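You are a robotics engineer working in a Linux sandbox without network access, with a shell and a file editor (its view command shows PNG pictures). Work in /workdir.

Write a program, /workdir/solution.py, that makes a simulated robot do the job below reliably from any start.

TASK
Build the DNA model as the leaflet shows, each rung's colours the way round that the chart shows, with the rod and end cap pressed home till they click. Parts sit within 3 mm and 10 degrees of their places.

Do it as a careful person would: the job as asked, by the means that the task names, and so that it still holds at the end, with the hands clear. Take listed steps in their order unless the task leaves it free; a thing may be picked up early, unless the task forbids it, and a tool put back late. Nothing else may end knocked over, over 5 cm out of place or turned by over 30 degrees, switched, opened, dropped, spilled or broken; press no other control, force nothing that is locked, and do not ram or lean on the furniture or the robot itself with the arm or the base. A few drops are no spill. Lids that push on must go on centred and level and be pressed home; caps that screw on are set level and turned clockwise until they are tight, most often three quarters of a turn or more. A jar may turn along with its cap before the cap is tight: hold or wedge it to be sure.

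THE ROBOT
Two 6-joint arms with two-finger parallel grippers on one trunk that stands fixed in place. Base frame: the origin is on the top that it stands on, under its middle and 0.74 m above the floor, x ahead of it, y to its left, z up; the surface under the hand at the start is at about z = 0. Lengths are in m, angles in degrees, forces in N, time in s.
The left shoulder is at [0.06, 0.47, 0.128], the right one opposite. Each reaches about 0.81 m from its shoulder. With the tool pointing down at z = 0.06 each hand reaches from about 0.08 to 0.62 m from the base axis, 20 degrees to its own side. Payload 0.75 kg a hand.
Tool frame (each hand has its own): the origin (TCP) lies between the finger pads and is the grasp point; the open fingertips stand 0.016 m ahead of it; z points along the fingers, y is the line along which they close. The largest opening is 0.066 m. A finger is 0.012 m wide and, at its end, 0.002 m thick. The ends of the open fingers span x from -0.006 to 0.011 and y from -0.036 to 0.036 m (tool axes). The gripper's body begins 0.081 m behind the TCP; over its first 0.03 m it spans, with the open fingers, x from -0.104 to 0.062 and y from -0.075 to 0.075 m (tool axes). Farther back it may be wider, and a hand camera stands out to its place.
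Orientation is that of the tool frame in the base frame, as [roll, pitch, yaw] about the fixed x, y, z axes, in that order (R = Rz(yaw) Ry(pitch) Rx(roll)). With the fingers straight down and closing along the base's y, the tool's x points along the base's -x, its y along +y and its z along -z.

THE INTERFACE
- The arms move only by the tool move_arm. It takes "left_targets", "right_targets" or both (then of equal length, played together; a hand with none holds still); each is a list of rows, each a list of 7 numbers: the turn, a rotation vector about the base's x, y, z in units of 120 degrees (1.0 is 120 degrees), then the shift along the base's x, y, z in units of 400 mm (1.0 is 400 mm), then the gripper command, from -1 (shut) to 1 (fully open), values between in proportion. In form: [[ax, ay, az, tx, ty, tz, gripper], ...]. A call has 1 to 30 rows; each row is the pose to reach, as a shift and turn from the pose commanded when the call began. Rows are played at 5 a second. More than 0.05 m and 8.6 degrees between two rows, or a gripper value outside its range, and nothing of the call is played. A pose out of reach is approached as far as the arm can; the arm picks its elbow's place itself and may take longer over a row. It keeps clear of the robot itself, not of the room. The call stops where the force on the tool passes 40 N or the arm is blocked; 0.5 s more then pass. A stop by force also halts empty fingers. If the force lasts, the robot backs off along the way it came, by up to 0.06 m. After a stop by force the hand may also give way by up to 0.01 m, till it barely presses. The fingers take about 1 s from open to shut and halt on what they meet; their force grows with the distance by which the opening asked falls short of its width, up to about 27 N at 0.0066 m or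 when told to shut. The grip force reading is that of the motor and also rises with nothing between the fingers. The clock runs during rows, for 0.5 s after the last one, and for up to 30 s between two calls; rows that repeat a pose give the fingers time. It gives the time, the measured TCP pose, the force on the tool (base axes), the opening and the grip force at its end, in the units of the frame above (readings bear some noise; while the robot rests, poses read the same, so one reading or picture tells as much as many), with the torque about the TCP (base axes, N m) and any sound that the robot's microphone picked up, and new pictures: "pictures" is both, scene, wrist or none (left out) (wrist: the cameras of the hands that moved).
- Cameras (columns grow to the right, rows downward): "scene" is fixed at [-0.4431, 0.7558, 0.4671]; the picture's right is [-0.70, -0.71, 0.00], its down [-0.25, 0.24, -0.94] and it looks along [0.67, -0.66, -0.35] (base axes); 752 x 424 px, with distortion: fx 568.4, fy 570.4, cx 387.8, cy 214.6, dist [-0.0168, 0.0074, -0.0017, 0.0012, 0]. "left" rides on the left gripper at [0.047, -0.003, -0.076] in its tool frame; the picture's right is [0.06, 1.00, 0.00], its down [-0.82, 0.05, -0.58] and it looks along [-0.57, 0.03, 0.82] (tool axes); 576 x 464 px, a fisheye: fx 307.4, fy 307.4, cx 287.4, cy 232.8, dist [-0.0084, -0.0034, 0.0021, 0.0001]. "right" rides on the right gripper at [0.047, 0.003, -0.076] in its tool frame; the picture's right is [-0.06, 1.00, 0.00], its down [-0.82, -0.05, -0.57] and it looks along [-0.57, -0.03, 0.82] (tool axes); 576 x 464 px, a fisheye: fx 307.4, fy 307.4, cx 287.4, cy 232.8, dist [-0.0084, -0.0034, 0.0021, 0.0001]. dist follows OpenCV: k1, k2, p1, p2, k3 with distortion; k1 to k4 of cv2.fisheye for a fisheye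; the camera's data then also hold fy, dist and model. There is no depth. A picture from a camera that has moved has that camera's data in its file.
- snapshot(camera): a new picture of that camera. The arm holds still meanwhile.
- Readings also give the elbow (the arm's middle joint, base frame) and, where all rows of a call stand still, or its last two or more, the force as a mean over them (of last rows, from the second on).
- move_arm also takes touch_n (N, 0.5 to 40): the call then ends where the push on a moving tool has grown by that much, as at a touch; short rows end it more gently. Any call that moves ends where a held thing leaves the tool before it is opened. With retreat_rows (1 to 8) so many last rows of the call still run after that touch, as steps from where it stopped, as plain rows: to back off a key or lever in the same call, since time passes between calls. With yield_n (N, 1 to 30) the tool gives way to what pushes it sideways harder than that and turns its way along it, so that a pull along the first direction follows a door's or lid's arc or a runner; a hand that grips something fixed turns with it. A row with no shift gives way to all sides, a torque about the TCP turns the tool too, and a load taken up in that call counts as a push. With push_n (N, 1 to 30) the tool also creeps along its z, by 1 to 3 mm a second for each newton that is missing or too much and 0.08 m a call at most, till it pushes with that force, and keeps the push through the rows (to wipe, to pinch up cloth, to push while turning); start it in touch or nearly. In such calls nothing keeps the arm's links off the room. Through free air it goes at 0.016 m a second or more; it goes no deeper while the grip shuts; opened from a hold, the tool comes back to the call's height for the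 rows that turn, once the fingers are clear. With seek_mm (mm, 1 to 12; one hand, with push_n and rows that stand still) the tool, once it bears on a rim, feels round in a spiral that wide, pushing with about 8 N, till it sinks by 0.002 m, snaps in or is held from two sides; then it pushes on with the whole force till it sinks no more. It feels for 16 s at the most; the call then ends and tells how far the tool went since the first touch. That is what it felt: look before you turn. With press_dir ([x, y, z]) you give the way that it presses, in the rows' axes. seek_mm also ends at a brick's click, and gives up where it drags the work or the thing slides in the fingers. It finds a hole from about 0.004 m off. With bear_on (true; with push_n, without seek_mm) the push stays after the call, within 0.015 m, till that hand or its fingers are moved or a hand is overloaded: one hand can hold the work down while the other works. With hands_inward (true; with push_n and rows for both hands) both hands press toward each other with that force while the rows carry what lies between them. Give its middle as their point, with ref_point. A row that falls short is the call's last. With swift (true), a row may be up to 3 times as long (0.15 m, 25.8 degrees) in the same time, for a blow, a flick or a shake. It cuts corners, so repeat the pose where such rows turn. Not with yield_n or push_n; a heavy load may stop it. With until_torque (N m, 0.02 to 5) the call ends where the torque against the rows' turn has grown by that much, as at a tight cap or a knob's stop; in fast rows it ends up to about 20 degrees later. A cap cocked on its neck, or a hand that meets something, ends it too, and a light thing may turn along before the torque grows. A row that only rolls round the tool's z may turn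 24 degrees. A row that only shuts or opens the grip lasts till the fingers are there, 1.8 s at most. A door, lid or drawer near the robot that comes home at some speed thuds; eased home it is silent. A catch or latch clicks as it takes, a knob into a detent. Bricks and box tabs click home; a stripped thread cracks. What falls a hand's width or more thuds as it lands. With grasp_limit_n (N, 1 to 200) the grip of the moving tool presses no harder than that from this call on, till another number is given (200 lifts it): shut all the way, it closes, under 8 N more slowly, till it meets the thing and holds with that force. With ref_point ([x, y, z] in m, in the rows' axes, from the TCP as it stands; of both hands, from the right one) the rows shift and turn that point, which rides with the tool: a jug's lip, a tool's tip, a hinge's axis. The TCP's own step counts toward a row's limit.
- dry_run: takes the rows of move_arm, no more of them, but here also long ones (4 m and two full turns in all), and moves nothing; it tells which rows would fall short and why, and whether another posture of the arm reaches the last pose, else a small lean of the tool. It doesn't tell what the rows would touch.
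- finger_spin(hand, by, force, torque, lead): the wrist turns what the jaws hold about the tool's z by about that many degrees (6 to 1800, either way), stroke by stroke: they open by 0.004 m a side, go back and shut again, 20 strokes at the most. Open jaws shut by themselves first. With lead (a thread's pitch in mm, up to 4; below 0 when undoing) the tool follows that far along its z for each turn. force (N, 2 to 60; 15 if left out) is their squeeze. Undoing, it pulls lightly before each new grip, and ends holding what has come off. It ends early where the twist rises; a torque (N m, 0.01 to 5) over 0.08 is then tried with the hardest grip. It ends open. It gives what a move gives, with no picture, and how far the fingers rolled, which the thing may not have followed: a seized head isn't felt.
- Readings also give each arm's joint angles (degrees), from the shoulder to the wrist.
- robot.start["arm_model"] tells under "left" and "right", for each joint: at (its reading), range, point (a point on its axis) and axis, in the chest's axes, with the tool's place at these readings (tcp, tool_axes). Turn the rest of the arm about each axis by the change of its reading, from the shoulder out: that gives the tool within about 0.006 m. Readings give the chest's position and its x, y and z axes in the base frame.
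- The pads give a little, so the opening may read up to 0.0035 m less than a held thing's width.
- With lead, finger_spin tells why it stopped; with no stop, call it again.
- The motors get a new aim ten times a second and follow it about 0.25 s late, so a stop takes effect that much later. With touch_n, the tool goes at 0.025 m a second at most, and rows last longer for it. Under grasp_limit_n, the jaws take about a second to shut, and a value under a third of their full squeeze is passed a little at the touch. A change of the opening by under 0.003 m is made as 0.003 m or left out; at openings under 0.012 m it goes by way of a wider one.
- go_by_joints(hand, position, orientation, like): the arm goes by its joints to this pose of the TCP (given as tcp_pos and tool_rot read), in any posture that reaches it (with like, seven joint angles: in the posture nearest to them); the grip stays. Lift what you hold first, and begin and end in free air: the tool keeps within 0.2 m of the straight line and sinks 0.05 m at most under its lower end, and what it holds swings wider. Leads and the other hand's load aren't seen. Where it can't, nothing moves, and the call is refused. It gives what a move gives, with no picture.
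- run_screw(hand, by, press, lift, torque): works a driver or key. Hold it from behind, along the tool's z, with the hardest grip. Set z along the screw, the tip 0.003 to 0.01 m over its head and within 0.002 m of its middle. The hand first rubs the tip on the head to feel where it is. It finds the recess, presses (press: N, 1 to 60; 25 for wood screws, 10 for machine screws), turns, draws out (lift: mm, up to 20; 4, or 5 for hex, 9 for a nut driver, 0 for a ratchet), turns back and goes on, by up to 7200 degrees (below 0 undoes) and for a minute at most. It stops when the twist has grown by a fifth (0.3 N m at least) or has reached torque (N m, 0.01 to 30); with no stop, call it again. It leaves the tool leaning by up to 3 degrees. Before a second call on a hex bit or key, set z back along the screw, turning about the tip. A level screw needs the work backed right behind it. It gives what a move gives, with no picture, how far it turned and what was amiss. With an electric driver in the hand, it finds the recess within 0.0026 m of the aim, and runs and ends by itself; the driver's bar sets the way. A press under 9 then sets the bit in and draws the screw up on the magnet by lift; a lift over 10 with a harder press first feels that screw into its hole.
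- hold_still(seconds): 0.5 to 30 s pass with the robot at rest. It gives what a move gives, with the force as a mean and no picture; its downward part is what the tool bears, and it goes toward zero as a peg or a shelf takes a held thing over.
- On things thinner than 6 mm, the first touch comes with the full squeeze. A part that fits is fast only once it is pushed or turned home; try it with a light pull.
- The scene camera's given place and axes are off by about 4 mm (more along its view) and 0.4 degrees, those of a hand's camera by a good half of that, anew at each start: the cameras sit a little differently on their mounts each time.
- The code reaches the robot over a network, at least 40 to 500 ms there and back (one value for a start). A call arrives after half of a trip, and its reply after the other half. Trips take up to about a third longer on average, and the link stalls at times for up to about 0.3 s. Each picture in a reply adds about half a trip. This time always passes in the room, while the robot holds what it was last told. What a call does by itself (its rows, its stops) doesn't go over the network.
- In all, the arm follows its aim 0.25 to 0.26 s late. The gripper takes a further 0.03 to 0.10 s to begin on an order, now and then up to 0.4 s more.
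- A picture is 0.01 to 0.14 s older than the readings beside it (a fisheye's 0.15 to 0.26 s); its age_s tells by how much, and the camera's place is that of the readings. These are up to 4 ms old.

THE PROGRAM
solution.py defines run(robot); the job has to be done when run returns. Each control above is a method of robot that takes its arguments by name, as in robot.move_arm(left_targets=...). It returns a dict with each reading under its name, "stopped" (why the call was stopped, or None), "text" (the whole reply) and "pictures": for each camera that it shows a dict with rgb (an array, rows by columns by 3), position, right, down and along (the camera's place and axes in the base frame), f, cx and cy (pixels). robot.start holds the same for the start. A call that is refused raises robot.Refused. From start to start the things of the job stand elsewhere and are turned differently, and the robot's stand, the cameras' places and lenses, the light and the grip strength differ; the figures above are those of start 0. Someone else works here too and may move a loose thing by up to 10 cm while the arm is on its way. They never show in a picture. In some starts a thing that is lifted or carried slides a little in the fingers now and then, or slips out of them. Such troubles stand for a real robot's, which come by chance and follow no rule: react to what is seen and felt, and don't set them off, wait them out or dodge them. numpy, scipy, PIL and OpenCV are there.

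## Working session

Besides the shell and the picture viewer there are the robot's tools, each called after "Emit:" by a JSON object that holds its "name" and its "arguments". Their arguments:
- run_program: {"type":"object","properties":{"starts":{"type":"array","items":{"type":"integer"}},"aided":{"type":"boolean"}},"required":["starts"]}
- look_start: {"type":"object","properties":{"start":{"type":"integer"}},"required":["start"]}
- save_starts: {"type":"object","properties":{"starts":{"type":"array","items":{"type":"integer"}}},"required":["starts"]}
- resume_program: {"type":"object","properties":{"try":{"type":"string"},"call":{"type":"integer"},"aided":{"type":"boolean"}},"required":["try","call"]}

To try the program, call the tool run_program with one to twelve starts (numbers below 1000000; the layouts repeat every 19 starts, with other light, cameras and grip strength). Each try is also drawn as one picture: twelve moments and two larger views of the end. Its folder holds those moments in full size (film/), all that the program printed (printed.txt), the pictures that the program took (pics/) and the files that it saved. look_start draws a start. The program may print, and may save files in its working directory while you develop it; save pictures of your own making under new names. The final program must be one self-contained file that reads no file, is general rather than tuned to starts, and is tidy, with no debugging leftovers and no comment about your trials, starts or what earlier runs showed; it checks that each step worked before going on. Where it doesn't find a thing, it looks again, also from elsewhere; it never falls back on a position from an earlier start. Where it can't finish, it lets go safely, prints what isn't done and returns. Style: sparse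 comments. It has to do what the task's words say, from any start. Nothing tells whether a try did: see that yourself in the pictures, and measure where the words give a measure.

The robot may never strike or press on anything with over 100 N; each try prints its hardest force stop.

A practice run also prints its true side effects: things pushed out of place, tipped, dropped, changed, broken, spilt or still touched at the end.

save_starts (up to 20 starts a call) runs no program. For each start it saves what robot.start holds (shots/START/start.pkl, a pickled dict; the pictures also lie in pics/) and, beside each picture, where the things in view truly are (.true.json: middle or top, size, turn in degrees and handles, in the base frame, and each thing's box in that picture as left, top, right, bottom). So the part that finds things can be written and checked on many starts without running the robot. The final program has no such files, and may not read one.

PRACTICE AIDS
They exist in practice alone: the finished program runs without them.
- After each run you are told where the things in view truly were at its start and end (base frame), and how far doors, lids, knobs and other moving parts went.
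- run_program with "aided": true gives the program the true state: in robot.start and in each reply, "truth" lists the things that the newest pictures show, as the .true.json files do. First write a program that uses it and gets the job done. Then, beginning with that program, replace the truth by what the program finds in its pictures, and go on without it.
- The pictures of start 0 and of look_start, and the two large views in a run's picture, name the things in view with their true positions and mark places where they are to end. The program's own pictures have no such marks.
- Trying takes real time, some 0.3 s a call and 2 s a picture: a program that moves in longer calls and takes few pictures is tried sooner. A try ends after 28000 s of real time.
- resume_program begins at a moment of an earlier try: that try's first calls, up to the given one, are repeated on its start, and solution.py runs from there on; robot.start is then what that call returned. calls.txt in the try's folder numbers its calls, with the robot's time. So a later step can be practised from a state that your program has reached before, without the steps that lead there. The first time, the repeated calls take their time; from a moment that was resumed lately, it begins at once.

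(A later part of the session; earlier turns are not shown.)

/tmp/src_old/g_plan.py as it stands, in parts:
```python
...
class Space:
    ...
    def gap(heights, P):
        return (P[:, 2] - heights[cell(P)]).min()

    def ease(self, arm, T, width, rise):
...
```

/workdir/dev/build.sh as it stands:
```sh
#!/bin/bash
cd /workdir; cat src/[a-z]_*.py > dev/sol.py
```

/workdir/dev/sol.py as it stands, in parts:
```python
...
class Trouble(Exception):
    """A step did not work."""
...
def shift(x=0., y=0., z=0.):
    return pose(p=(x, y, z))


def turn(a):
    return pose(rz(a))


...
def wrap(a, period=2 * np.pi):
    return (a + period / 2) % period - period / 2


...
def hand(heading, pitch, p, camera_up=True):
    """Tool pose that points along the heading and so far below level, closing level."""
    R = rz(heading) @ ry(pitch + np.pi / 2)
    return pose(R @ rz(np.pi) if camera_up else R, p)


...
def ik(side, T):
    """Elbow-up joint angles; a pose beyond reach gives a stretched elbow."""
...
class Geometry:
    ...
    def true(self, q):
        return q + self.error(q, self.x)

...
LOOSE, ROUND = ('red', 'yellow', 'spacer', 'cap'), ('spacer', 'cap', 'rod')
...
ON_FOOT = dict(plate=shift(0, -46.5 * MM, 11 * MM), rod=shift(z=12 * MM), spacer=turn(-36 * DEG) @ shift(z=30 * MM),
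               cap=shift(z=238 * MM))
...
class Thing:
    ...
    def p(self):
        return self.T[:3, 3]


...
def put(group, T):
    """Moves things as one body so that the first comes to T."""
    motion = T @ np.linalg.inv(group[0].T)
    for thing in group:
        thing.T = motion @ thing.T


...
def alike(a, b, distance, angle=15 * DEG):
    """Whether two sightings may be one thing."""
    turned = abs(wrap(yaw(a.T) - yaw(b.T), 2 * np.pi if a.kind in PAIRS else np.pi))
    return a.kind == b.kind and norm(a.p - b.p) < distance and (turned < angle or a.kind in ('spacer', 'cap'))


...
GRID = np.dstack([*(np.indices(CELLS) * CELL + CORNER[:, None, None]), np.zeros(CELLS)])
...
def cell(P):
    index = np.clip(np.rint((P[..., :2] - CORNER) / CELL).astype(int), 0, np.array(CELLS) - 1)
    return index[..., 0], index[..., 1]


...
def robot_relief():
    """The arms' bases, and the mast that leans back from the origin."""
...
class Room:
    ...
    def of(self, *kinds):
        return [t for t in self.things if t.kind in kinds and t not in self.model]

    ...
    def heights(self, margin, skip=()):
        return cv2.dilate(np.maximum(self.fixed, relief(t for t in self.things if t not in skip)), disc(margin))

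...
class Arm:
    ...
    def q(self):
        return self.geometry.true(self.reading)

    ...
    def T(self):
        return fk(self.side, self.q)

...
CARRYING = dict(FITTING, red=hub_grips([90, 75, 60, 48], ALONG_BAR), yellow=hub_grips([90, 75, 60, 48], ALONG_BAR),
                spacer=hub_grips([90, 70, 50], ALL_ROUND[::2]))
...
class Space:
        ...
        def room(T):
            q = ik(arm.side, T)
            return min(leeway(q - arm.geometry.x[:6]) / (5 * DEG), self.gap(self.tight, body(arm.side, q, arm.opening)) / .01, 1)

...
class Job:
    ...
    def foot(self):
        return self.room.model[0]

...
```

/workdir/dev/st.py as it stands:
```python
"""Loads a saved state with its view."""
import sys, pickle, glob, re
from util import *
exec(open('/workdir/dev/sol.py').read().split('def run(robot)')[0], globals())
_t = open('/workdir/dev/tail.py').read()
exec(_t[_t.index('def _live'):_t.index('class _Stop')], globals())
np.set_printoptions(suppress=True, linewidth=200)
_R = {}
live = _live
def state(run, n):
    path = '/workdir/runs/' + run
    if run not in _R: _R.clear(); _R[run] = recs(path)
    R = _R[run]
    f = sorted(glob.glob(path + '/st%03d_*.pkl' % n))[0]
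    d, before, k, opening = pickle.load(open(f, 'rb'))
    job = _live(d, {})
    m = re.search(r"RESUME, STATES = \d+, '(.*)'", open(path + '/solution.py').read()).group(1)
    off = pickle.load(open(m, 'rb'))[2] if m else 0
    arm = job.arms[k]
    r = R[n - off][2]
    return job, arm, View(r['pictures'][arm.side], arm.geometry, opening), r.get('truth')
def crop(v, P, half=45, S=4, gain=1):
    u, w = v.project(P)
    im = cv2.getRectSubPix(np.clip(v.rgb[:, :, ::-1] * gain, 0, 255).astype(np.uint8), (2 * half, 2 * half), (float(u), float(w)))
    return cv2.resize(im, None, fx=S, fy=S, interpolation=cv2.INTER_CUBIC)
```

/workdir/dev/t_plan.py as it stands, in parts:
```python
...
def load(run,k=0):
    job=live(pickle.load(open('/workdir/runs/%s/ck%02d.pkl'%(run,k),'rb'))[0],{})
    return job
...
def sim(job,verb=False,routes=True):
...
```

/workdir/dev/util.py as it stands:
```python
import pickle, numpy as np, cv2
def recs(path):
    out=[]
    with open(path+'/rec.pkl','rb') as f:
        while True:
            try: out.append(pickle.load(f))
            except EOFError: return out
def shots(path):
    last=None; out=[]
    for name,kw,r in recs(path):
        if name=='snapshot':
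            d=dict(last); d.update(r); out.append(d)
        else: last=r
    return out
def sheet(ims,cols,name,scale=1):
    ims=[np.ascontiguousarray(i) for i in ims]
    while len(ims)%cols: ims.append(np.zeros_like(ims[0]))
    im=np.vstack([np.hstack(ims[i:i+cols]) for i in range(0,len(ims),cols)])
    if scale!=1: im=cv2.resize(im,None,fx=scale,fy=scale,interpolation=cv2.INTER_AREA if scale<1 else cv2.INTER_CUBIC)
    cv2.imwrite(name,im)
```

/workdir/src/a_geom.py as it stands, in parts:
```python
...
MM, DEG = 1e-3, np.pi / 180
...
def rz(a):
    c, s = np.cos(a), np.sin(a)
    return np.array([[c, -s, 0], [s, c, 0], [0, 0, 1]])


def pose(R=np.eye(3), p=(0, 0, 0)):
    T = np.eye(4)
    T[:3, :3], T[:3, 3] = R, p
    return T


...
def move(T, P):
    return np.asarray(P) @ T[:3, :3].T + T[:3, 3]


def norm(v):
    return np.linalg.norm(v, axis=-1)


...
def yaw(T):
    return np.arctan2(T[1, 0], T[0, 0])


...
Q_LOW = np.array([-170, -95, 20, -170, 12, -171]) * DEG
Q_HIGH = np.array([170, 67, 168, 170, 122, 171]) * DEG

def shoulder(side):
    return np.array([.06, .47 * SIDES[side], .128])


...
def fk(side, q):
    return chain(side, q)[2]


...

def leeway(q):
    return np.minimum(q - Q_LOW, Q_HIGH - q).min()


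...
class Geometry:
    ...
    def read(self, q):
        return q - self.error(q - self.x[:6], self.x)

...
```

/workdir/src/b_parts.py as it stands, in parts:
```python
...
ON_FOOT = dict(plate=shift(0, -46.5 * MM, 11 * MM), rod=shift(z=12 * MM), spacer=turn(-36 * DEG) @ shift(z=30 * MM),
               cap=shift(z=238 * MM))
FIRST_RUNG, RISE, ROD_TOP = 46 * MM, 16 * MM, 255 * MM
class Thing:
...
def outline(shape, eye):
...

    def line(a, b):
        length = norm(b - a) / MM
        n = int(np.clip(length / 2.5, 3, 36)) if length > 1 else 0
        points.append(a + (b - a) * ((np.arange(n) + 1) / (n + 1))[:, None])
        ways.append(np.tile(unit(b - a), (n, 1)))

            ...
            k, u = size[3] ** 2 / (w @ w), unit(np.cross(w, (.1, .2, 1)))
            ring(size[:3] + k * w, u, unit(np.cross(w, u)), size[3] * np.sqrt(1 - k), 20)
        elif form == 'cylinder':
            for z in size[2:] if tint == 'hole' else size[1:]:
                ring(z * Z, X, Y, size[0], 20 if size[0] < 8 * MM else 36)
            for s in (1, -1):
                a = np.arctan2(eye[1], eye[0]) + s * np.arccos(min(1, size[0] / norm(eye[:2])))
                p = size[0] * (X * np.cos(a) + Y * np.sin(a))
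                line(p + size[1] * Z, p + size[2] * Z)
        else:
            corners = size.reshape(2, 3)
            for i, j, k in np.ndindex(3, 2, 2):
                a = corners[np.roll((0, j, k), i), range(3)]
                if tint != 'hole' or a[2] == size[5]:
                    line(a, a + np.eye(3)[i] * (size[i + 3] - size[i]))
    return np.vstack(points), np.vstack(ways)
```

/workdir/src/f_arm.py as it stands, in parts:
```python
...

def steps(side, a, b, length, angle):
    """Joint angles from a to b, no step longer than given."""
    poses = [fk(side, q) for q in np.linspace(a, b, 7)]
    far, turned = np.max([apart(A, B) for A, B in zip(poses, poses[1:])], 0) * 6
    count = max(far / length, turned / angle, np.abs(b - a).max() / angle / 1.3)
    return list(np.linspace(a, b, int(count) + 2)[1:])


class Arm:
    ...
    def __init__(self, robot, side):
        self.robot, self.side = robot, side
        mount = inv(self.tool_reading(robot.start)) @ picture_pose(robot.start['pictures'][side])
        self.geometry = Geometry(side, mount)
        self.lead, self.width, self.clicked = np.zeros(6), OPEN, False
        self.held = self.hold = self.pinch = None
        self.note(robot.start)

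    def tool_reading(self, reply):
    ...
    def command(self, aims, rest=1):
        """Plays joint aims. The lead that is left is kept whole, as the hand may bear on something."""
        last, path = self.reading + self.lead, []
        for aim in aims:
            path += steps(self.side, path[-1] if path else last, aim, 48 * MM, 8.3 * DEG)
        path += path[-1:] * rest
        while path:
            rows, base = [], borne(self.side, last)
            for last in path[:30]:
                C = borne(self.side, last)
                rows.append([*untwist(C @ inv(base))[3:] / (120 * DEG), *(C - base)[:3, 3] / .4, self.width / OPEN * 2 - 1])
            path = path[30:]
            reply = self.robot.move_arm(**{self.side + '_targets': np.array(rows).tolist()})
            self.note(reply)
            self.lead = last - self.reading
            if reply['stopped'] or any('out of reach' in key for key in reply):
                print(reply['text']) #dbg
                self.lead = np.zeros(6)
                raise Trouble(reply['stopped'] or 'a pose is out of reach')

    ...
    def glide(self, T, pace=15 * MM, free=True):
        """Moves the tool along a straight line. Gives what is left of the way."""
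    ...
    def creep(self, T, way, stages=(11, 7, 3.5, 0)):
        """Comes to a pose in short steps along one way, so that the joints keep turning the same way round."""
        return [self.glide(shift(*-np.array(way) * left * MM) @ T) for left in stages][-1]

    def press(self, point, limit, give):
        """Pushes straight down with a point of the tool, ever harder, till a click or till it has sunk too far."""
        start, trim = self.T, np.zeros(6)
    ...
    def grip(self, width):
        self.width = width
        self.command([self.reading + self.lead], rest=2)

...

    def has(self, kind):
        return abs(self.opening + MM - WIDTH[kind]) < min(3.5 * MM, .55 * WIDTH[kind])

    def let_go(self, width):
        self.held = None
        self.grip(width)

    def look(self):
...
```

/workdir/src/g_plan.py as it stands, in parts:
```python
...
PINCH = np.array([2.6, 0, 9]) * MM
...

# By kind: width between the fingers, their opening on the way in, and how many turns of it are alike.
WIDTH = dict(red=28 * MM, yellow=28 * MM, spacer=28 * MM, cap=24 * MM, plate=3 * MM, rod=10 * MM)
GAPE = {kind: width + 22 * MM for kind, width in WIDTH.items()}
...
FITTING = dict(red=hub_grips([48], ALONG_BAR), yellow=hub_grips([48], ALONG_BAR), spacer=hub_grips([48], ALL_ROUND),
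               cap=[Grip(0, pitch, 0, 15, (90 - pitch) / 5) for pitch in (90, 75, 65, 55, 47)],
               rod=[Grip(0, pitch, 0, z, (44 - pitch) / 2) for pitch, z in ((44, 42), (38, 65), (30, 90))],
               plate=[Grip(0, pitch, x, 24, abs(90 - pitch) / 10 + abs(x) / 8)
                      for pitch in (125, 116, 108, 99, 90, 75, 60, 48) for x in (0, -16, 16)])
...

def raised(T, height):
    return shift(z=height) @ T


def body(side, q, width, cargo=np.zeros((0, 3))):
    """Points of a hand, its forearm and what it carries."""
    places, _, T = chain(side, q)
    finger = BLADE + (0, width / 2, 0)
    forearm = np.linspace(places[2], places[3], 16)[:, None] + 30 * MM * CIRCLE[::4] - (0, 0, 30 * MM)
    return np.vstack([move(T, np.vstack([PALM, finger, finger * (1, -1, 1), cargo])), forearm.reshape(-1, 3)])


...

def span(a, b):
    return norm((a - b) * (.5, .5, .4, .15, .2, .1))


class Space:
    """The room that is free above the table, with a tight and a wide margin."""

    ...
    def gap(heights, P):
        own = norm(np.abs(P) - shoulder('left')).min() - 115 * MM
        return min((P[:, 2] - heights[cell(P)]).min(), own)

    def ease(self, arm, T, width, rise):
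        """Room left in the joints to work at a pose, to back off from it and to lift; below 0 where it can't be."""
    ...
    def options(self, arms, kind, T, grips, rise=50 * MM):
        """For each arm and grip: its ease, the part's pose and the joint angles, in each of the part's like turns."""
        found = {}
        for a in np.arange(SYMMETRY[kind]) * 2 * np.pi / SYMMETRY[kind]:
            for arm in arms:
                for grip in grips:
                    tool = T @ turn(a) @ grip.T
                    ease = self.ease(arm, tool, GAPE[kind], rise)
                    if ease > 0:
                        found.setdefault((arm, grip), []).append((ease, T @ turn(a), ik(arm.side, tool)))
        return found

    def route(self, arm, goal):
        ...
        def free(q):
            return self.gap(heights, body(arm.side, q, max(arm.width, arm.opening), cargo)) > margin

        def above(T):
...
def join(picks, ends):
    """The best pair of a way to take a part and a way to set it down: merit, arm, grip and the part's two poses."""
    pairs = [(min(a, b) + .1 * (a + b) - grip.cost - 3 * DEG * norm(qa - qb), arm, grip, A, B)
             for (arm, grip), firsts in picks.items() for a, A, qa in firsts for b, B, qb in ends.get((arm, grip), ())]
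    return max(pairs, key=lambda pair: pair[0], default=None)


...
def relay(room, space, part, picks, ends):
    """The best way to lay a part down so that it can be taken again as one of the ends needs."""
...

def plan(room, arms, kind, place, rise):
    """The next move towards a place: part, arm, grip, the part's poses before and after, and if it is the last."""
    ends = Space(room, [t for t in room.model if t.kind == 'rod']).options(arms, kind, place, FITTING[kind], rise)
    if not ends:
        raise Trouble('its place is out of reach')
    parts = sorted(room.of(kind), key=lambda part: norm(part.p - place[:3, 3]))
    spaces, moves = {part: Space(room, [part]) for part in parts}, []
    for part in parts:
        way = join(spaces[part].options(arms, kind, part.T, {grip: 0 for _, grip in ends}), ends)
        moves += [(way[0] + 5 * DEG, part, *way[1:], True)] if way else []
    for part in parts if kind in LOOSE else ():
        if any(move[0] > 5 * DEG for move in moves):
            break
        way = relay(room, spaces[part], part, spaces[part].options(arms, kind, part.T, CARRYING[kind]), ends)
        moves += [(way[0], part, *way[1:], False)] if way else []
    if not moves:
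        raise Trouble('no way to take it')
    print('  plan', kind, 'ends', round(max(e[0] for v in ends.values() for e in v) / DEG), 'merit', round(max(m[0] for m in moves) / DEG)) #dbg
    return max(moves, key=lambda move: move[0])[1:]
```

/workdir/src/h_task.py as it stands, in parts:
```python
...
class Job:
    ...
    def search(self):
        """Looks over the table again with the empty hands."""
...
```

```bash
cd /workdir; python - <<'E'
s=open('src/a_geom.py').read()
s=s.replace("[170, 67, 168, 170, 122, 171]","[170, 67, 164, 170, 122, 171]")
s=s.replace('''def leeway(q):
    return np.minimum(q - Q_LOW, Q_HIGH - q).min()
''','''def from_base(q):
    """How much nearer to its own arm's base the robot lets the hand come."""
    w = move(fk('left', q), [(0, s * y, z) for s in (1, -1) for y, z in ((.025, 0), (.05, -.09))]) - shoulder('left')
    return norm(np.c_[w[:, :2], np.maximum(w[:, 2], 0)]).min() - .13


def leeway(q):
    """The room that is left in the joints, as an angle."""
    return min(np.minimum(q - Q_LOW, Q_HIGH - q).min(), 8 * from_base(q))
''')
open('src/a_geom.py','w').write(s)
s=open('src/g_plan.py').read()
s=s.replace("""        own = norm(np.abs(P) - shoulder('left')).min() - 115 * MM
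        return min((P[:, 2] - heights[cell(P)]).min(), own)
""","""        return (P[:, 2] - heights[cell(P)]).min()
""")
s=s.replace("""            return self.gap(heights, body(arm.side, q, max(arm.width, arm.opening), cargo)) > margin
""","""            return min(self.gap(heights, body(arm.side, q, max(arm.width, arm.opening), cargo)), from_base(q) / 2) > margin
""")
open('src/g_plan.py','w').write(s)
E
dev/build.sh; cd dev; cat > t_plate.py <<'E'
from t_plan import *
print=builtins.print
job=load('016_start12'); R=job.room; R.fixed=robot_relief(); R.things=R.model+R.stored
d=np.random.default_rng(0); res=[]
for k in range(300):
    put(R.stored,pose(rz(d.normal(0,12)*DEG),(d.uniform(.265,.44),d.uniform(-.47,-.34),0)))
    put(R.model,pose(rz(d.choice([-90,90,0,180])*DEG+d.normal(0,12)*DEG),(d.choice([d.uniform(.13,.2),d.uniform(.13,.45)]),d.uniform(-.13,.05),0)))
    for a in job.arms: a.geometry.x[:6]=d.normal(0,1,6)*np.array([.5,.5,.5,2,1.5,2.5])*DEG
    for kind in ('plate','rod'):
        part=R.of(kind)[0]; skip=R.of('plate') if kind=='rod' else []
        picks=Space(R,[part]+skip).options(job.arms,kind,part.T,FITTING[kind])
        ends=Space(R).options(job.arms,kind,job.foot.T@ON_FOOT[kind],FITTING[kind],.04)
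        w=join(picks,ends)
        if not w or w[0]<-2*DEG and kind=='plate': print(kind,w and round(w[0]/DEG),[g.name[1:3] for a,g in picks],len(ends),R.stored[0].p[:2].round(3),round(yaw(R.stored[0].T)/DEG),job.foot.p[:2].round(3),round(yaw(job.foot.T)/DEG))
E
time python t_plate.py
```

```text
plate -3 [(125, -16), (116, 0), (116, 16), (108, 16)] 45 [ 0.312 -0.465] 2 [0.194 0.001] -96
plate -5 [(125, -16), (116, 0), (108, 16)] 48 [ 0.3   -0.458] -5 [0.194 0.04 ] 4
plate -6 [(116, 0)] 48 [ 0.29  -0.417] 15 [0.263 0.019] -85
plate -2 [(90, 0), (90, -16), (75, 0), (75, 16), (125, 0), (125, -16), (116, 0), (116, 16), (108, 16)] 48 [ 0.299 -0.395] 7 [0.29  0.004] -171
plate -3 [(90, 0), (90, -16), (75, 0), (75, 16), (125, -16), (116, 0), (116, 16), (108, 16)] 24 [ 0.304 -0.423] 2 [ 0.138 -0.13 ] -5
plate None [] 34 [ 0.278 -0.468] -1 [ 0.164 -0.049] -78
plate -8 [(116, 0), (108, 16)] 48 [ 0.286 -0.46 ] 1 [ 0.137 -0.063] -175
plate -3 [(90, 0), (116, 0), (108, 16)] 38 [ 0.288 -0.454] -8 [ 0.417 -0.089] -85
plate -3 [(90, 0), (90, -16), (75, 16), (125, -16), (116, 0), (116, 16)] 45 [ 0.285 -0.402] 3 [ 0.411 -0.039] -88
plate -4 [(125, 0), (125, 16), (116, 0), (116, 16), (108, 16)] 35 [ 0.335 -0.455] 3 [ 0.446 -0.004] -173
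plate -6 [(125, 0), (125, -16), (116, 0), (116, 16)] 42 [ 0.306 -0.399] 11 [ 0.14 -0.04] 2
plate None [] 24 [ 0.269 -0.442] -10 [ 0.141 -0.128] -7
plate -5 [(90, 0), (90, -16), (75, 0), (75, -16), (75, 16), (60, 16), (125, 0), (125, -16), (125, 16), (116, 0), (116, 16), (108, 16)] 40 [ 0.321 -0.466] -19 [0.34  0.044] 107
plate -2 [(90, 0), (90, -16), (75, 16), (125, -16), (116, 0), (108, 16)] 40 [ 0.287 -0.422] -5 [ 0.224 -0.024] -82
plate -5 [(125, 0), (125, -16), (116, 0), (116, 16)] 42 [ 0.322 -0.427] 6 [0.389 0.004] -173
plate -3 [(125, 0), (125, -16), (116, 0), (116, 16), (108, 16)] 23 [ 0.298 -0.373] 24 [ 0.439 -0.128] 90
plate -5 [(125, -16), (116, 0), (108, 16)] 48 [ 0.299 -0.458] -2 [ 0.374 -0.021] -160
plate -6 [(90, 0)] 44 [ 0.267 -0.417] 4 [ 0.189 -0.108] -111
plate -3 [(125, 0), (125, 16), (116, 0), (116, 16), (108, 16)] 46 [ 0.336 -0.445] 5 [ 0.374 -0.063] 161
plate -4 [(125, 0), (125, -16), (125, 16), (116, 0), (116, 16), (108, 16)] 36 [ 0.335 -0.451] 2 [ 0.433 -0.036] 172
plate -3 [(75, 0), (75, 16), (125, 0), (125, -16), (116, 0), (116, 16), (108, 16)] 26 [ 0.315 -0.447] 13 [ 0.395 -0.086] 79
plate -5 [(90, -16), (75, 16), (125, -16), (116, 0), (108, 16)] 42 [ 0.291 -0.408] 8 [ 0.171 -0.089] 170
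plate -4 [(90, 0), (90, -16), (125, -16), (116, 0), (108, 16)] 44 [ 0.293 -0.451] 13 [ 0.14  -0.084] 169
plate None [] 48 [ 0.272 -0.438] 1 [0.31 0.01] 84
plate -3 [(116, 0), (108, 16)] 48 [ 0.267 -0.377] 32 [ 0.174 -0.076] 94
plate -6 [(90, 0), (90, -16), (75, 16)] 10 [ 0.267 -0.425] -21 [0.132 0.04 ] -93
plate -7 [(75, 0), (75, 16), (125, -16), (116, 0), (116, 16)] 43 [ 0.307 -0.422] 18 [ 0.187 -0.119] 170
plate None [] 24 [ 0.266 -0.443] 7 [ 0.374 -0.034] 9
plate -3 [(90, -16), (75, 16), (125, -16), (116, 0), (108, 16)] 38 [ 0.286 -0.405] 8 [ 0.368 -0.11 ] -113
plate -3 [(90, 0), (108, 16)] 47 [ 0.285 -0.455] -5 [ 0.14  -0.094] 176
plate -4 [(90, 0), (108, 16)] 40 [ 0.27  -0.425] -6 [0.19  0.033] -97
plate -7 [(75, 0), (75, 16), (125, 0), (125, -16), (116, 0), (116, 16)] 38 [ 0.313 -0.454] 8 [ 0.429 -0.083] 168
plate -3 [(90, 0), (90, -16), (75, 16), (125, -16), (116, 0), (116, 16), (108, 16)] 44 [ 0.282 -0.387] 7 [ 0.152 -0.117] 91
plate -10 [(90, 0), (90, -16), (116, 0), (108, 16)] 30 [ 0.276 -0.383] 13 [0.422 0.   ] 103
plate None [] 41 [ 0.278 -0.436] 6 [ 0.188 -0.031] -87
plate -11 [(90, 0), (90, -16), (75, 0), (75, 16), (125, 0), (125, -16), (116, 0), (116, 16), (108, 16)] 30 [ 0.295 -0.386] 3 [ 0.39  -0.002] 164
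plate -5 [(90, -16), (75, 16), (116, 0), (108, 16)] 47 [ 0.291 -0.429] 3 [ 0.249 -0.082] -177
plate None [(90, 0), (90, -16), (75, 0), (75, -16), (75, 16), (60, 0), (60, -16), (60, 16), (48, 16), (125, 0), (125, -16), (116, 0), (116, 16), (108, 16)] 24 [ 0.301 -0.45 ] -31 [0.312 0.044] 167
plate -7 [(116, 0), (108, 16)] 38 [ 0.287 -0.444] 2 [ 0.404 -0.062] 109
plate -3 [(125, 0), (125, -16), (125, 16), (116, 0), (116, 16), (108, 16)] 44 [ 0.337 -0.428] 7 [ 0.198 -0.05 ] 167
plate -4 [(75, 16), (125, -16), (116, 0), (116, 16), (108, 16)] 8 [ 0.284 -0.38 ] 12 [0.133 0.   ] -83
plate -8 [(116, 0)] 35 [ 0.293 -0.463] 5 [ 0.262 -0.054] 3
plate -4 [(90, 0), (116, 0), (108, 16)] 45 [ 0.275 -0.395] 25 [ 0.133 -0.06 ] 18
real	0m53.516s
user	0m53.659s
sys	0m0.036s
```

```bash
cd /workdir/dev; grep -a "move \|plan \|STEP" ../runs/016_start8/log.txt | tail -8; cat > q.py <<'E'
from t_plan import *
job=load('016_start8',14)
builtins.print([(t.kind,t.p[:2].round(3)) for t in job.room.of(*LOOSE)])
builtins.print(sim(job,True))
E
python q.py; python t_plan.py
```

```text
  plan yellow ends 15 merit 12
  move yellow right (17, 48, 0, True) [ 0.276 -0.32   0.   ] [ 0.328 -0.137  0.188] True
STEP 13 yellow after call 493 t 833
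  plan yellow ends 15 merit 13
  move yellow left (176, 60, 0, True) [0.22  0.191 0.   ] [0.212 0.192 0.   ] False
  plan yellow ends 15 merit 18
  move yellow right (176, 48, 0, True) [0.213 0.192 0.   ] [ 0.328 -0.137  0.205] True
STEP 14 red after call 531 t 897
[('cap', array([0.373, 0.438]))]
008_start2 foot [ 0.241 -0.007] -95 relays 2 worst 5.4s []
013_start1 foot [ 0.272 -0.003] -83 relays 3 worst 2.5s [(14, 'red', 'no way to take it')]
013_start5 foot [0.137 0.047] -89 relays 5 worst 0.4s []
013_start13 foot [ 0.247 -0.018] 106 relays 2 worst 0.1s []
016_start6 foot [ 0.246 -0.025] -80 relays 4 worst 9.4s []
016_start7 foot [ 0.251 -0.06 ] -87 relays 4 worst 0.2s []
016_start8 foot [ 0.328 -0.137] -93 relays 10 worst 3.3s []
016_start10 foot [ 0.185 -0.088] -15 relays 4 worst 1.4s []
016_start11 foot [ 0.444 -0.056] -84 relays 10 worst 6.0s []
016_start12 foot [ 0.227 -0.041] 0 relays 4 worst 0.3s []Traceback (most recent call last):
  File "/workdir/dev/t_plan.py", line 15, in sim
    try: part,arm,grip,A,B,last=plan(R,arms,kind,foot.T@seat,rise)
                                ~~~~^^^^^^^^^^^^^^^^^^^^^^^^^^^^^^
  File "<string>", line 1224, in plan
st.Trouble: no way to take it

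During handling of the above exception, another exception occurred:

Traceback (most recent call last):
  File "/workdir/dev/q.py", line 4, in <module>
    builtins.print(sim(job,True))
                   ~~~^^^^^^^^^^
  File "/workdir/dev/t_plan.py", line 17, in sim
    fails.append((len(R.model)-1,kind,str(e))); part=R.of(kind)[0]; part.T=foot.T@seat; R.model.append(part); break
                                                     ~~~~~~~~~~^^^
IndexError: list index out of range
```

```bash
cd /workdir/dev; python t_plan.py 013_start1 | tail -7; cat > q.py <<'E'
from t_plan import *
print=builtins.print
job=load('013_start1'); R=job.room
R.fixed=np.maximum(np.where(norm(GRID)<.15,0,job.room.fixed),robot_relief()).astype(np.float32)
for t in R.of('red'):
    o=Space(R,[t]).options(job.arms,'red',t.T,CARRYING['red'])
    print(t.p.round(3),round(yaw(t.T)/DEG),len(o),max([e[0]/DEG for v in o.values() for e in v],default=0))
im=np.uint8(np.clip(R.heights(4*MM),0,.1)*2500)[::-1,::-1]; im=cv2.applyColorMap(im,cv2.COLORMAP_JET); im[~R.table[::-1,::-1]]//=2
cv2.imwrite('/tmp/a.png',cv2.resize(im,None,fx=2.5,fy=2.5,interpolation=0))
E
python q.py
```

```text
     red left (11, 48, 0, True) [0.431 0.231] -> [ 0.272 -0.003] True 0.0s 2/0.1s 3/0.2s
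     red right (169, 48, 0, True) [ 0.178 -0.376] -> [ 0.18  -0.224] False 2.6s 2/0.1s 2/0.1s
     red right (4, 48, 0, True) [ 0.18  -0.224] -> [ 0.272 -0.003] True 0.0s 2/0.1s 3/0.3s
     yellow right (-11, 48, 0, True) [ 0.383 -0.315] -> [ 0.272 -0.003] True 0.1s 2/0.2s 2/0.1s
     yellow left (-4, 48, 0, True) [0.43  0.075] -> [ 0.272 -0.003] True 0.0s 3/0.2s 2/0.2s
     cap left (0, 65, 0, True) [0.486 0.33 ] -> [ 0.272 -0.003] True 0.1s 2/0.1s 2/0.2s
013_start1 foot [ 0.272 -0.003] -83 relays 3 worst 2.6s [(14, 'red', 'no way to take it')]
[0.431 0.231 0.   ] -18 36 14.999999999999998
[0.306 0.343 0.   ] 20 60 14.999999999999998
[0.28  0.129 0.   ] -4 62 14.999999999999998
[ 0.242 -0.223  0.   ] -169 58 14.999999999999998
[0.147 0.36  0.   ] 4 0 0
[ 0.178 -0.376  0.   ] 80 19 9.833497573836322
```

View /tmp/a.png

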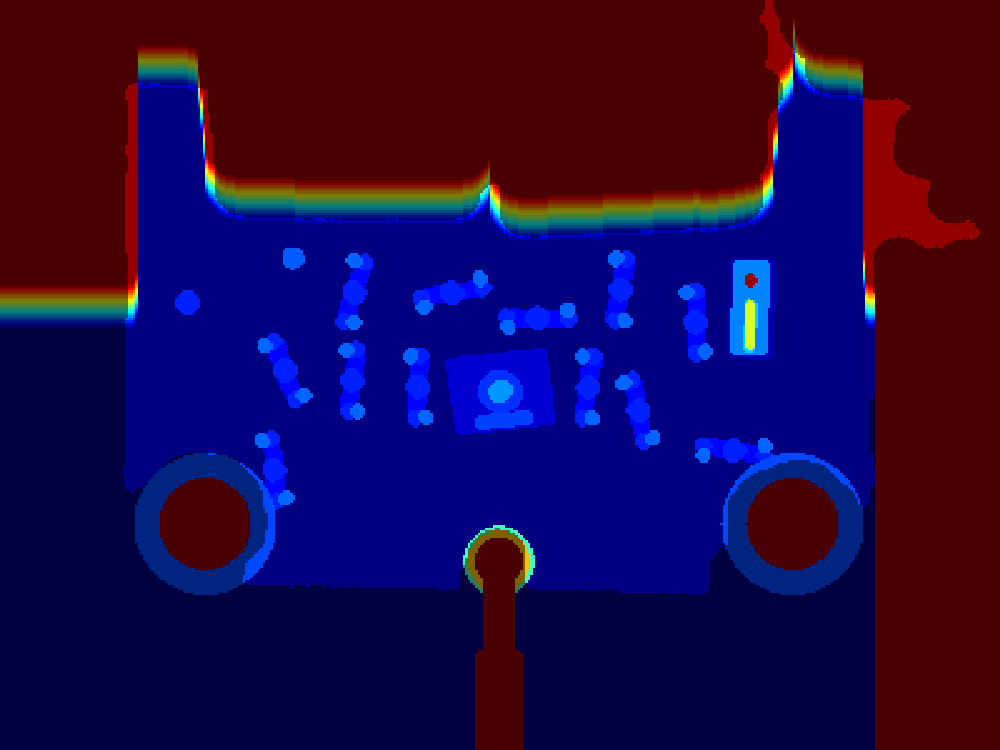

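```bash
cd /workdir/dev; cat > lay.py <<'E'
import json,glob,numpy as np
def layout(s):
    d={}
    for f in glob.glob('/workdir/shots/%d/pics/*.true.json'%s):
        j=json.load(open(f)); j=j if isinstance(j,list) else j.get('things',j)
        for t in j: d[t['name'],tuple(t['centre'])]=t
    return list(d.values())
if __name__=='__main__':
  for s in range(19):
    L=layout(s); out=[]
    for t in L:
        x,y,_=t['centre']; r=np.hypot(x-.06,abs(y)-.47)
        if r<.19 and 'plate' not in t['name']: out.append('%s(%.2f,%.2f) r%d rel%d'%(t['name'][:3],x,y,r*1000,(t['yaw']-np.degrees(np.arctan2(y-.47*np.sign(y),x-.06))+90)%180-90))
        if np.hypot(x,y)<.15 and 'foot' not in t['name']: out.append('MAST %s(%.2f,%.2f) %d'%(t['name'][:3],x,y,t['yaw']))
    print(s,len(L),sum('rung' in t['name'] for t in L),out)
E
python lay.py
```

```text
0 16 12 ['red(0.03,-0.34) r128 rel78']
1 16 12 ['red(0.14,0.36) r136 rel60', 'red(0.18,-0.38) r149 rel42']
2 16 12 ['red(0.14,0.31) r175 rel0', 'red(0.21,-0.38) r176 rel-68']
3 16 12 ['bla(0.12,0.30) r182 rel4', 'red(0.22,0.44) r160 rel30']
4 16 12 ['bla(0.20,0.40) r161 rel7']
5 16 12 ['red(0.20,-0.38) r168 rel43']
6 16 12 ['yel(0.14,0.35) r145 rel47', 'red(0.17,-0.35) r162 rel85']
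7 16 12 ['red(0.21,-0.41) r163 rel59']
8 16 12 []
9 16 12 ['bla(0.13,0.30) r180 rel-48']
10 16 12 []
11 16 12 []
12 16 12 ['red(0.13,-0.30) r181 rel-12']
13 16 12 ['red(0.20,0.35) r181 rel-31', 'red(0.20,-0.39) r160 rel62']
14 16 12 ['red(0.10,-0.31) r167 rel33']
15 16 12 ['bla(0.13,0.35) r136 rel30', 'red(0.17,-0.34) r170 rel40']
16 16 12 []
17 16 12 []
18 16 12 ['red(0.20,0.40) r158 rel61']
```

```bash
cd /workdir/dev; cat > q.py <<'E'
from st import *
good,bad=pickle.load(open('/tmp/gb.pkl','rb'))
def desc(q):
    T=fk('right',q); w=T[:3,3]-shoulder('right'); a=np.arctan2(w[1],w[0])
    h=np.arctan2(T[1,1],T[0,1])+np.pi/2
    d=np.array([np.cos(h),np.sin(h),0]); p=np.arctan2(-T[2,2],T[:3,2]@d)
    return T[2,3],round(abs(wrap(h-a))/DEG),round(p/DEG),round(norm(w[:2])/MM),round(q[2]/DEG),round(a/DEG)
L=[desc(q)[1:] for q in bad if desc(q)[0]<.03]
for lo in range(0,180,30): print(lo,' '.join('p%d:r%d(e%d,a%d)'%(p,r,e,a) for h,p,r,e,a in sorted(L,key=lambda l:l[1]) if lo<=h<=lo+30))
G=[desc(q)[1:] for q in good if desc(q)[0]<.03 and desc(q)[3]<=130]
print(sorted(G))
E
python q.py
```

```text
0 p48:r245(e163,a26) p48:r245(e163,a-25) p50:r245(e162,a84) p52:r265(e161,a0) p52:r245(e161,a31) p55:r265(e159,a-6) p58:r245(e159,a60) p58:r255(e159,a75) p58:r255(e159,a-13) p62:r265(e155,a40) p64:r265(e154,a-17) p64:r235(e157,a-19) p69:r245(e154,a20) p70:r245(e153,a46) p70:r245(e153,a86) p70:r245(e154,a-22) p71:r225(e156,a67) p73:r225(e155,a77) p73:r215(e156,a52) p74:r195(e159,a-15) p74:r195(e159,a-18) p79:r185(e158,a63) p80:r165(e161,a76) p90:r155(e157,a92) p91:r145(e158,a37) p92:r145(e157,a7) p92:r145(e157,a34) p94:r135(e158,a9) p94:r135(e158,a94) p97:r145(e155,a2) p98:r135(e156,a47) p100:r135(e155,a65) p105:r145(e151,a11) p106:r145(e150,a25) p107:r135(e151,a-11) p107:r135(e151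,a30) p108:r145(e149,a12) p111:r135(e149,a0) p115:r135(e147,a11) p123:r135(e144,a-13) p124:r125(e145,a71)
30 p60:r225(e159,a79) p72:r185(e158,a-29) p73:r175(e162,a42) p84:r165(e158,a77) p106:r145(e150,a25) p107:r135(e151,a30) p122:r145(e143,a13)
60 p53:r185(e149,a-9) p54:r205(e153,a26) p56:r205(e155,a96) p63:r195(e153,a20) p72:r175(e153,a3) p76:r165(e155,a82) p91:r165(e155,a6) p106:r155(e152,a73) p115:r175(e149,a11) p123:r165(e150,a60)
90 p71:r175(e151,a-24) p82:r175(e151,a-25) p92:r165(e155,a6) p98:r185(e153,a27) p114:r175(e153,a29) p121:r195(e150,a26) p122:r195(e151,a51)
120 p65:r155(e146,a39) p71:r165(e147,a-9) p84:r155(e154,a85) p93:r165(e156,a74) p93:r165(e157,a-23) p105:r175(e160,a-10) p112:r185(e163,a12) p112:r185(e159,a-20) p112:r185(e162,a70)
150 p48:r125(e140,a58) p49:r125(e141,a12) p50:r135(e140,a-27) p51:r125(e142,a75) p52:r125(e142,a17) p53:r135(e141,a-19) p60:r145(e143,a-9) p61:r135(e145,a1) p62:r125(e147,a81) p64:r135(e147,a45) p65:r125(e149,a98) p70:r145(e148,a68) p71:r125(e152,a98) p73:r125(e152,a1) p73:r125(e153,a80) p74:r135(e151,a89) p75:r125(e154,a61) p75:r135(e152,a91) p77:r125(e155,a90) p78:r145(e152,a57) p79:r125(e156,a13) p80:r155(e151,a-14) p81:r135(e155,a0) p82:r125(e157,a94) p83:r155(e153,a-12) p83:r135(e156,a3) p84:r145(e155,a-28) p84:r135(e157,a-12) p85:r155(e154,a-2) p86:r145(e156,a13) p88:r135(e159,a32) p90:r145(e159,a-22) p90:r135(e160,a75) p90:r145(e158,a25) p91:r145(e159,a44) p93:r155(e158,a73) p94:r155(e159,a-23) p96:r145(e162,a67) p96:r165(e158,a47) p98:r145(e163,a47) p99:r155(e162,a37) p100:r165(e161,a80) p102:r185(e159,a97) p104:r175(e162,a95) p104:r185(e160,a99) p107:r195(e160,a29) p108:r185(e161,a10) p109:r205(e160,a-12) p110:r195(e162,a-11) p110:r185(e163,a-13) p112:r185(e163,a12) p112:r195(e162,a-7) p112:r195(e162,a17) p114:r195(e164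,a75) p118:r185(e166,a99) p119:r205(e164,a63) p120:r205(e165,a39)
[(29, 124, 130, 144, 71), (153, 71, 130, 151, 98), (159, 75, 130, 153, 61), (163, 65, 130, 148, 98), (164, 49, 130, 140, 12), (164, 52, 130, 141, 17), (165, 51, 130, 141, 75), (167, 73, 130, 152, 80), (167, 82, 130, 156, 94), (169, 62, 130, 146, 81), (172, 48, 130, 139, 58), (172, 68, 120, 151, -6), (172, 68, 130, 149, -6), (173, 74, 120, 154, 27), (173, 74, 130, 152, 27), (176, 73, 130, 151, 1), (177, 79, 130, 155, 13), (178, 49, 120, 142, 41), (178, 49, 130, 140, 41), (178, 77, 130, 154, 90), (179, 48, 120, 141, 44), (179, 48, 130, 139, 44), (180, 63, 120, 148, 79), (180, 63, 130, 146, 79)]
```

```bash
cd /workdir; python - <<'E'
import re
def sub(f,a,b,n=1):
    s=open(f).read(); assert a in s,(f,a); open(f,'w').write(s.replace(a,b) if n==0 else s.replace(a,b,n))
B,F,G,H='src/b_parts.py','src/f_arm.py','src/g_plan.py','src/h_task.py'
sub(B,"cap=shift(z=238 * MM)","cap=shift(z=243 * MM)")
sub(B,"np.clip(length / 2.5, 3, 36)","np.clip(length / 2.5, 3, 90 if upright else 36)")
sub(B,"    def line(a, b):","    def line(a, b, upright=False):")
sub(B,"line(p + size[1] * Z, p + size[2] * Z)","line(p + size[1] * Z, p + size[2] * Z, True)")

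sub(F,"        self.held = self.hold = self.pinch = None\n","        self.held = self.hold = self.pinch = None\n        self.shunned = []\n")
sub(F,'''            if reply['stopped'] or any('out of reach' in key for key in reply):
''','''            short = any('out of reach' in key for key in reply) and span(last, self.reading) > 12 * MM
            if reply['stopped'] or short:
''')
sub(F,'''def steps(side''','''def span(a, b):
    """Roughly how far the hand goes between two postures."""
    return norm((a - b) * (.5, .5, .4, .15, .2, .1))


def steps(side''')
sub(G,'''def span(a, b):
    return norm((a - b) * (.5, .5, .4, .15, .2, .1))


''','')
sub(F,'''        """Comes to a pose in short steps along one way, so that the joints keep turning the same way round."""
        return [self.glide(shift(*-np.array(way) * left * MM) @ T) for left in stages][-1]
''','''        """Comes to a pose in short steps along one way, so that the joints keep turning the same way round.
        Tells whether the way was free."""
        rests = (self.glide(shift(*-np.array(way) * left * MM) @ T) @ way for left in stages)
        return all(rest < 5.5 * MM or k == 0 for k, rest in enumerate(rests))
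''')
sub(F,'''    def has(self, kind):
        return abs(self.opening + MM - WIDTH[kind]) < min(3.5 * MM, .55 * WIDTH[kind])

    def let_go(self, width):
        self.held = None
        self.grip(width)
''','''    def let_go(self):
        self.held = None
        self.grip(self.pinch.gape)
''')
s=open(G).read()
a,b=s.index("# By kind: width between"),s.index("def raised(")
s=s[:a]+'''# How many turns of a part are alike.
SYMMETRY = dict(red=1, yellow=1, spacer=2, cap=24, plate=2, rod=24)


class Grip:
    """The tool's pose on a part, the width between the fingers, and how much speaks against it."""

    def __init__(self, heading, pitch, point, width, cost):
        self.T = hand(heading * DEG, pitch * DEG, np.array(point) * MM) @ shift(*-PINCH)
        self.width, self.gape, self.cost = width * MM, (width + 22) * MM, cost * DEG
        self.name = (heading, pitch, point) #dbg

    def fits(self, opening):
        return abs(opening + MM - self.width) < min(3.5 * MM, .55 * self.width)


def hub_grips(pitches, headings):
    return [Grip(h, pitch, (0, 0, 12.5), 28, cost) for pitch in pitches for h, cost in headings]


# At a pitch of 48 degrees the camera just clears the rod, and the palm just clears the table.
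ALONG_BAR = [(end + s * a, cost) for end in (0, 180) for s in (1, -1) for a, cost in ((4, 0), (11, 1), (17, 5), (24, 14))]
ALL_ROUND = [(a, 0) for a in range(0, 180, 12)]
FITTING = dict(red=hub_grips([48], ALONG_BAR), yellow=hub_grips([48], ALONG_BAR), spacer=hub_grips([48], ALL_ROUND),
               cap=[Grip(0, pitch, (0, 0, 15), 24, (90 - pitch) / 5) for pitch in (90, 75, 65, 55, 47)],
               rod=[Grip(0, pitch, (0, 0, z), 10, (44 - pitch) / 2) for pitch, z in ((44, 42), (38, 65), (30, 90))],
               plate=[Grip(0, pitch, (x, 0, 24), 3, abs(90 - pitch) / 10 + abs(x) / 8)
                      for pitch in (125, 116, 108, 99, 90, 75, 60, 48) for x in (0, -16, 16)])
# A rung that lies close along an arm's base can only be taken by a bead.
RUNG_GRIPS = hub_grips([90, 75, 60, 48], ALONG_BAR) + [
    Grip(a - s * 90, pitch, (s * 47.5, s * 16.5, 17), 14, 25) for s in (1, -1) for a in (-20, 0, 20) for pitch in (52, 68)]
CARRYING = dict(FITTING, red=RUNG_GRIPS, yellow=RUNG_GRIPS, spacer=hub_grips([90, 70, 50], ALL_ROUND[::2]))


'''+s[b:]
s=s.replace('''                    ease = self.ease(arm, tool, GAPE[kind], rise)
                    if ease > 0:
                        found.setdefault((arm, grip), []).append((ease, T @ turn(a), ik(arm.side, tool)))
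''','''                    ease = self.ease(arm, tool, grip.gape, rise)
                    if ease > 0:
                        q = ik(arm.side, tool)
                        ease -= 12 * DEG * sum(np.exp(-(span(q, other) / .06) ** 2) for other in arm.shunned)
                        found.setdefault((arm, grip), []).append((ease, T @ turn(a), q))
''')
a=s.index("def plan(")
s=s[:a]+'''def plan(room, arms, kind, place, rise):
    """The next move towards a place: part, arm, grip, the part's poses before and after, and if it is the last."""
    ends = Space(room, [t for t in room.model if t.kind == 'rod']).options(arms, kind, place, FITTING[kind], rise)
    if not ends:
        raise Trouble('its place is out of reach')
    holder = next((arm for arm in arms if arm.held), None)
    parts = [holder.held] if holder else sorted(room.of(kind), key=lambda part: norm(part.p - place[:3, 3]))
    spaces, moves = {part: Space(room, [part]) for part in parts}, []

    def picks(part, grips):
        if holder:
            return {(holder, holder.pinch): [(15 * DEG, part.T, holder.q)]}
        return spaces[part].options(arms, kind, part.T, grips)

    for part in parts:
        way = join(picks(part, {grip: 0 for _, grip in ends}), ends)
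        moves += [(way[0] + 5 * DEG, part, *way[1:], True)] if way else []
    for part in parts if kind in LOOSE else ():
        if any(move[0] > 5 * DEG for move in moves):
            break
        way = relay(room, spaces[part], part, picks(part, CARRYING[kind]), ends)
        moves += [(way[0], part, *way[1:], False)] if way else []
    if not moves:
        raise Trouble('there is no way to take it' if parts else 'it is not in sight')
    print('  plan', kind, 'ends', round(max(e[0] for v in ends.values() for e in v) / DEG), 'merit', round(max(m[0] for m in moves) / DEG)) #dbg
    return max(moves, key=lambda move: move[0])[1:]
'''
open(G,'w').write(s)
E
grep -n "relay" -A26 src/g_plan.py | sed -n 1,30p >/dev/null; grep -ah "glide" runs/016_start{8,10}/log.txt | python3 -c "
import sys,re,numpy as np
R=np.array([[float(l.split()[2])]+[float(x) for x in re.search(r'\[(.*?)\]',l).group(1).split()] for l in sys.stdin])
for lo,hi in ((0,6),(6,12),(12,30),(30,60),(60,400)):
    r=R[(R[:,0]>=lo)&(R[:,0]<hi)]; print(lo,hi,len(r),np.percentile(np.linalg.norm(r[:,1:],axis=1),[50,90,99,100]).round(1),np.percentile(r[:,3],[0,1,10,50,90,100]).round(1))
"
```

```text
0 6 137 [1.  2.2 3.7 5.2] [-3.4 -2.8 -1.   0.1  1.2  3.6]
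6 12 128 [1.4 3.3 4.3 4.7] [-4.7 -4.1 -3.  -0.2  0.9  2.8]
12 30 98 [1.6 3.3 4.9 5.1] [-5.1 -4.8 -2.8 -0.5  1.2  2.4]
30 60 146 [1.9 3.8 5.2 6. ] [-3.8 -3.7 -1.6  0.4  2.7  5.2]
60 400 94 [2.1 3.9 4.7 5.3] [-4.3 -3.3 -1.4  0.5  2.1  3.9]
```

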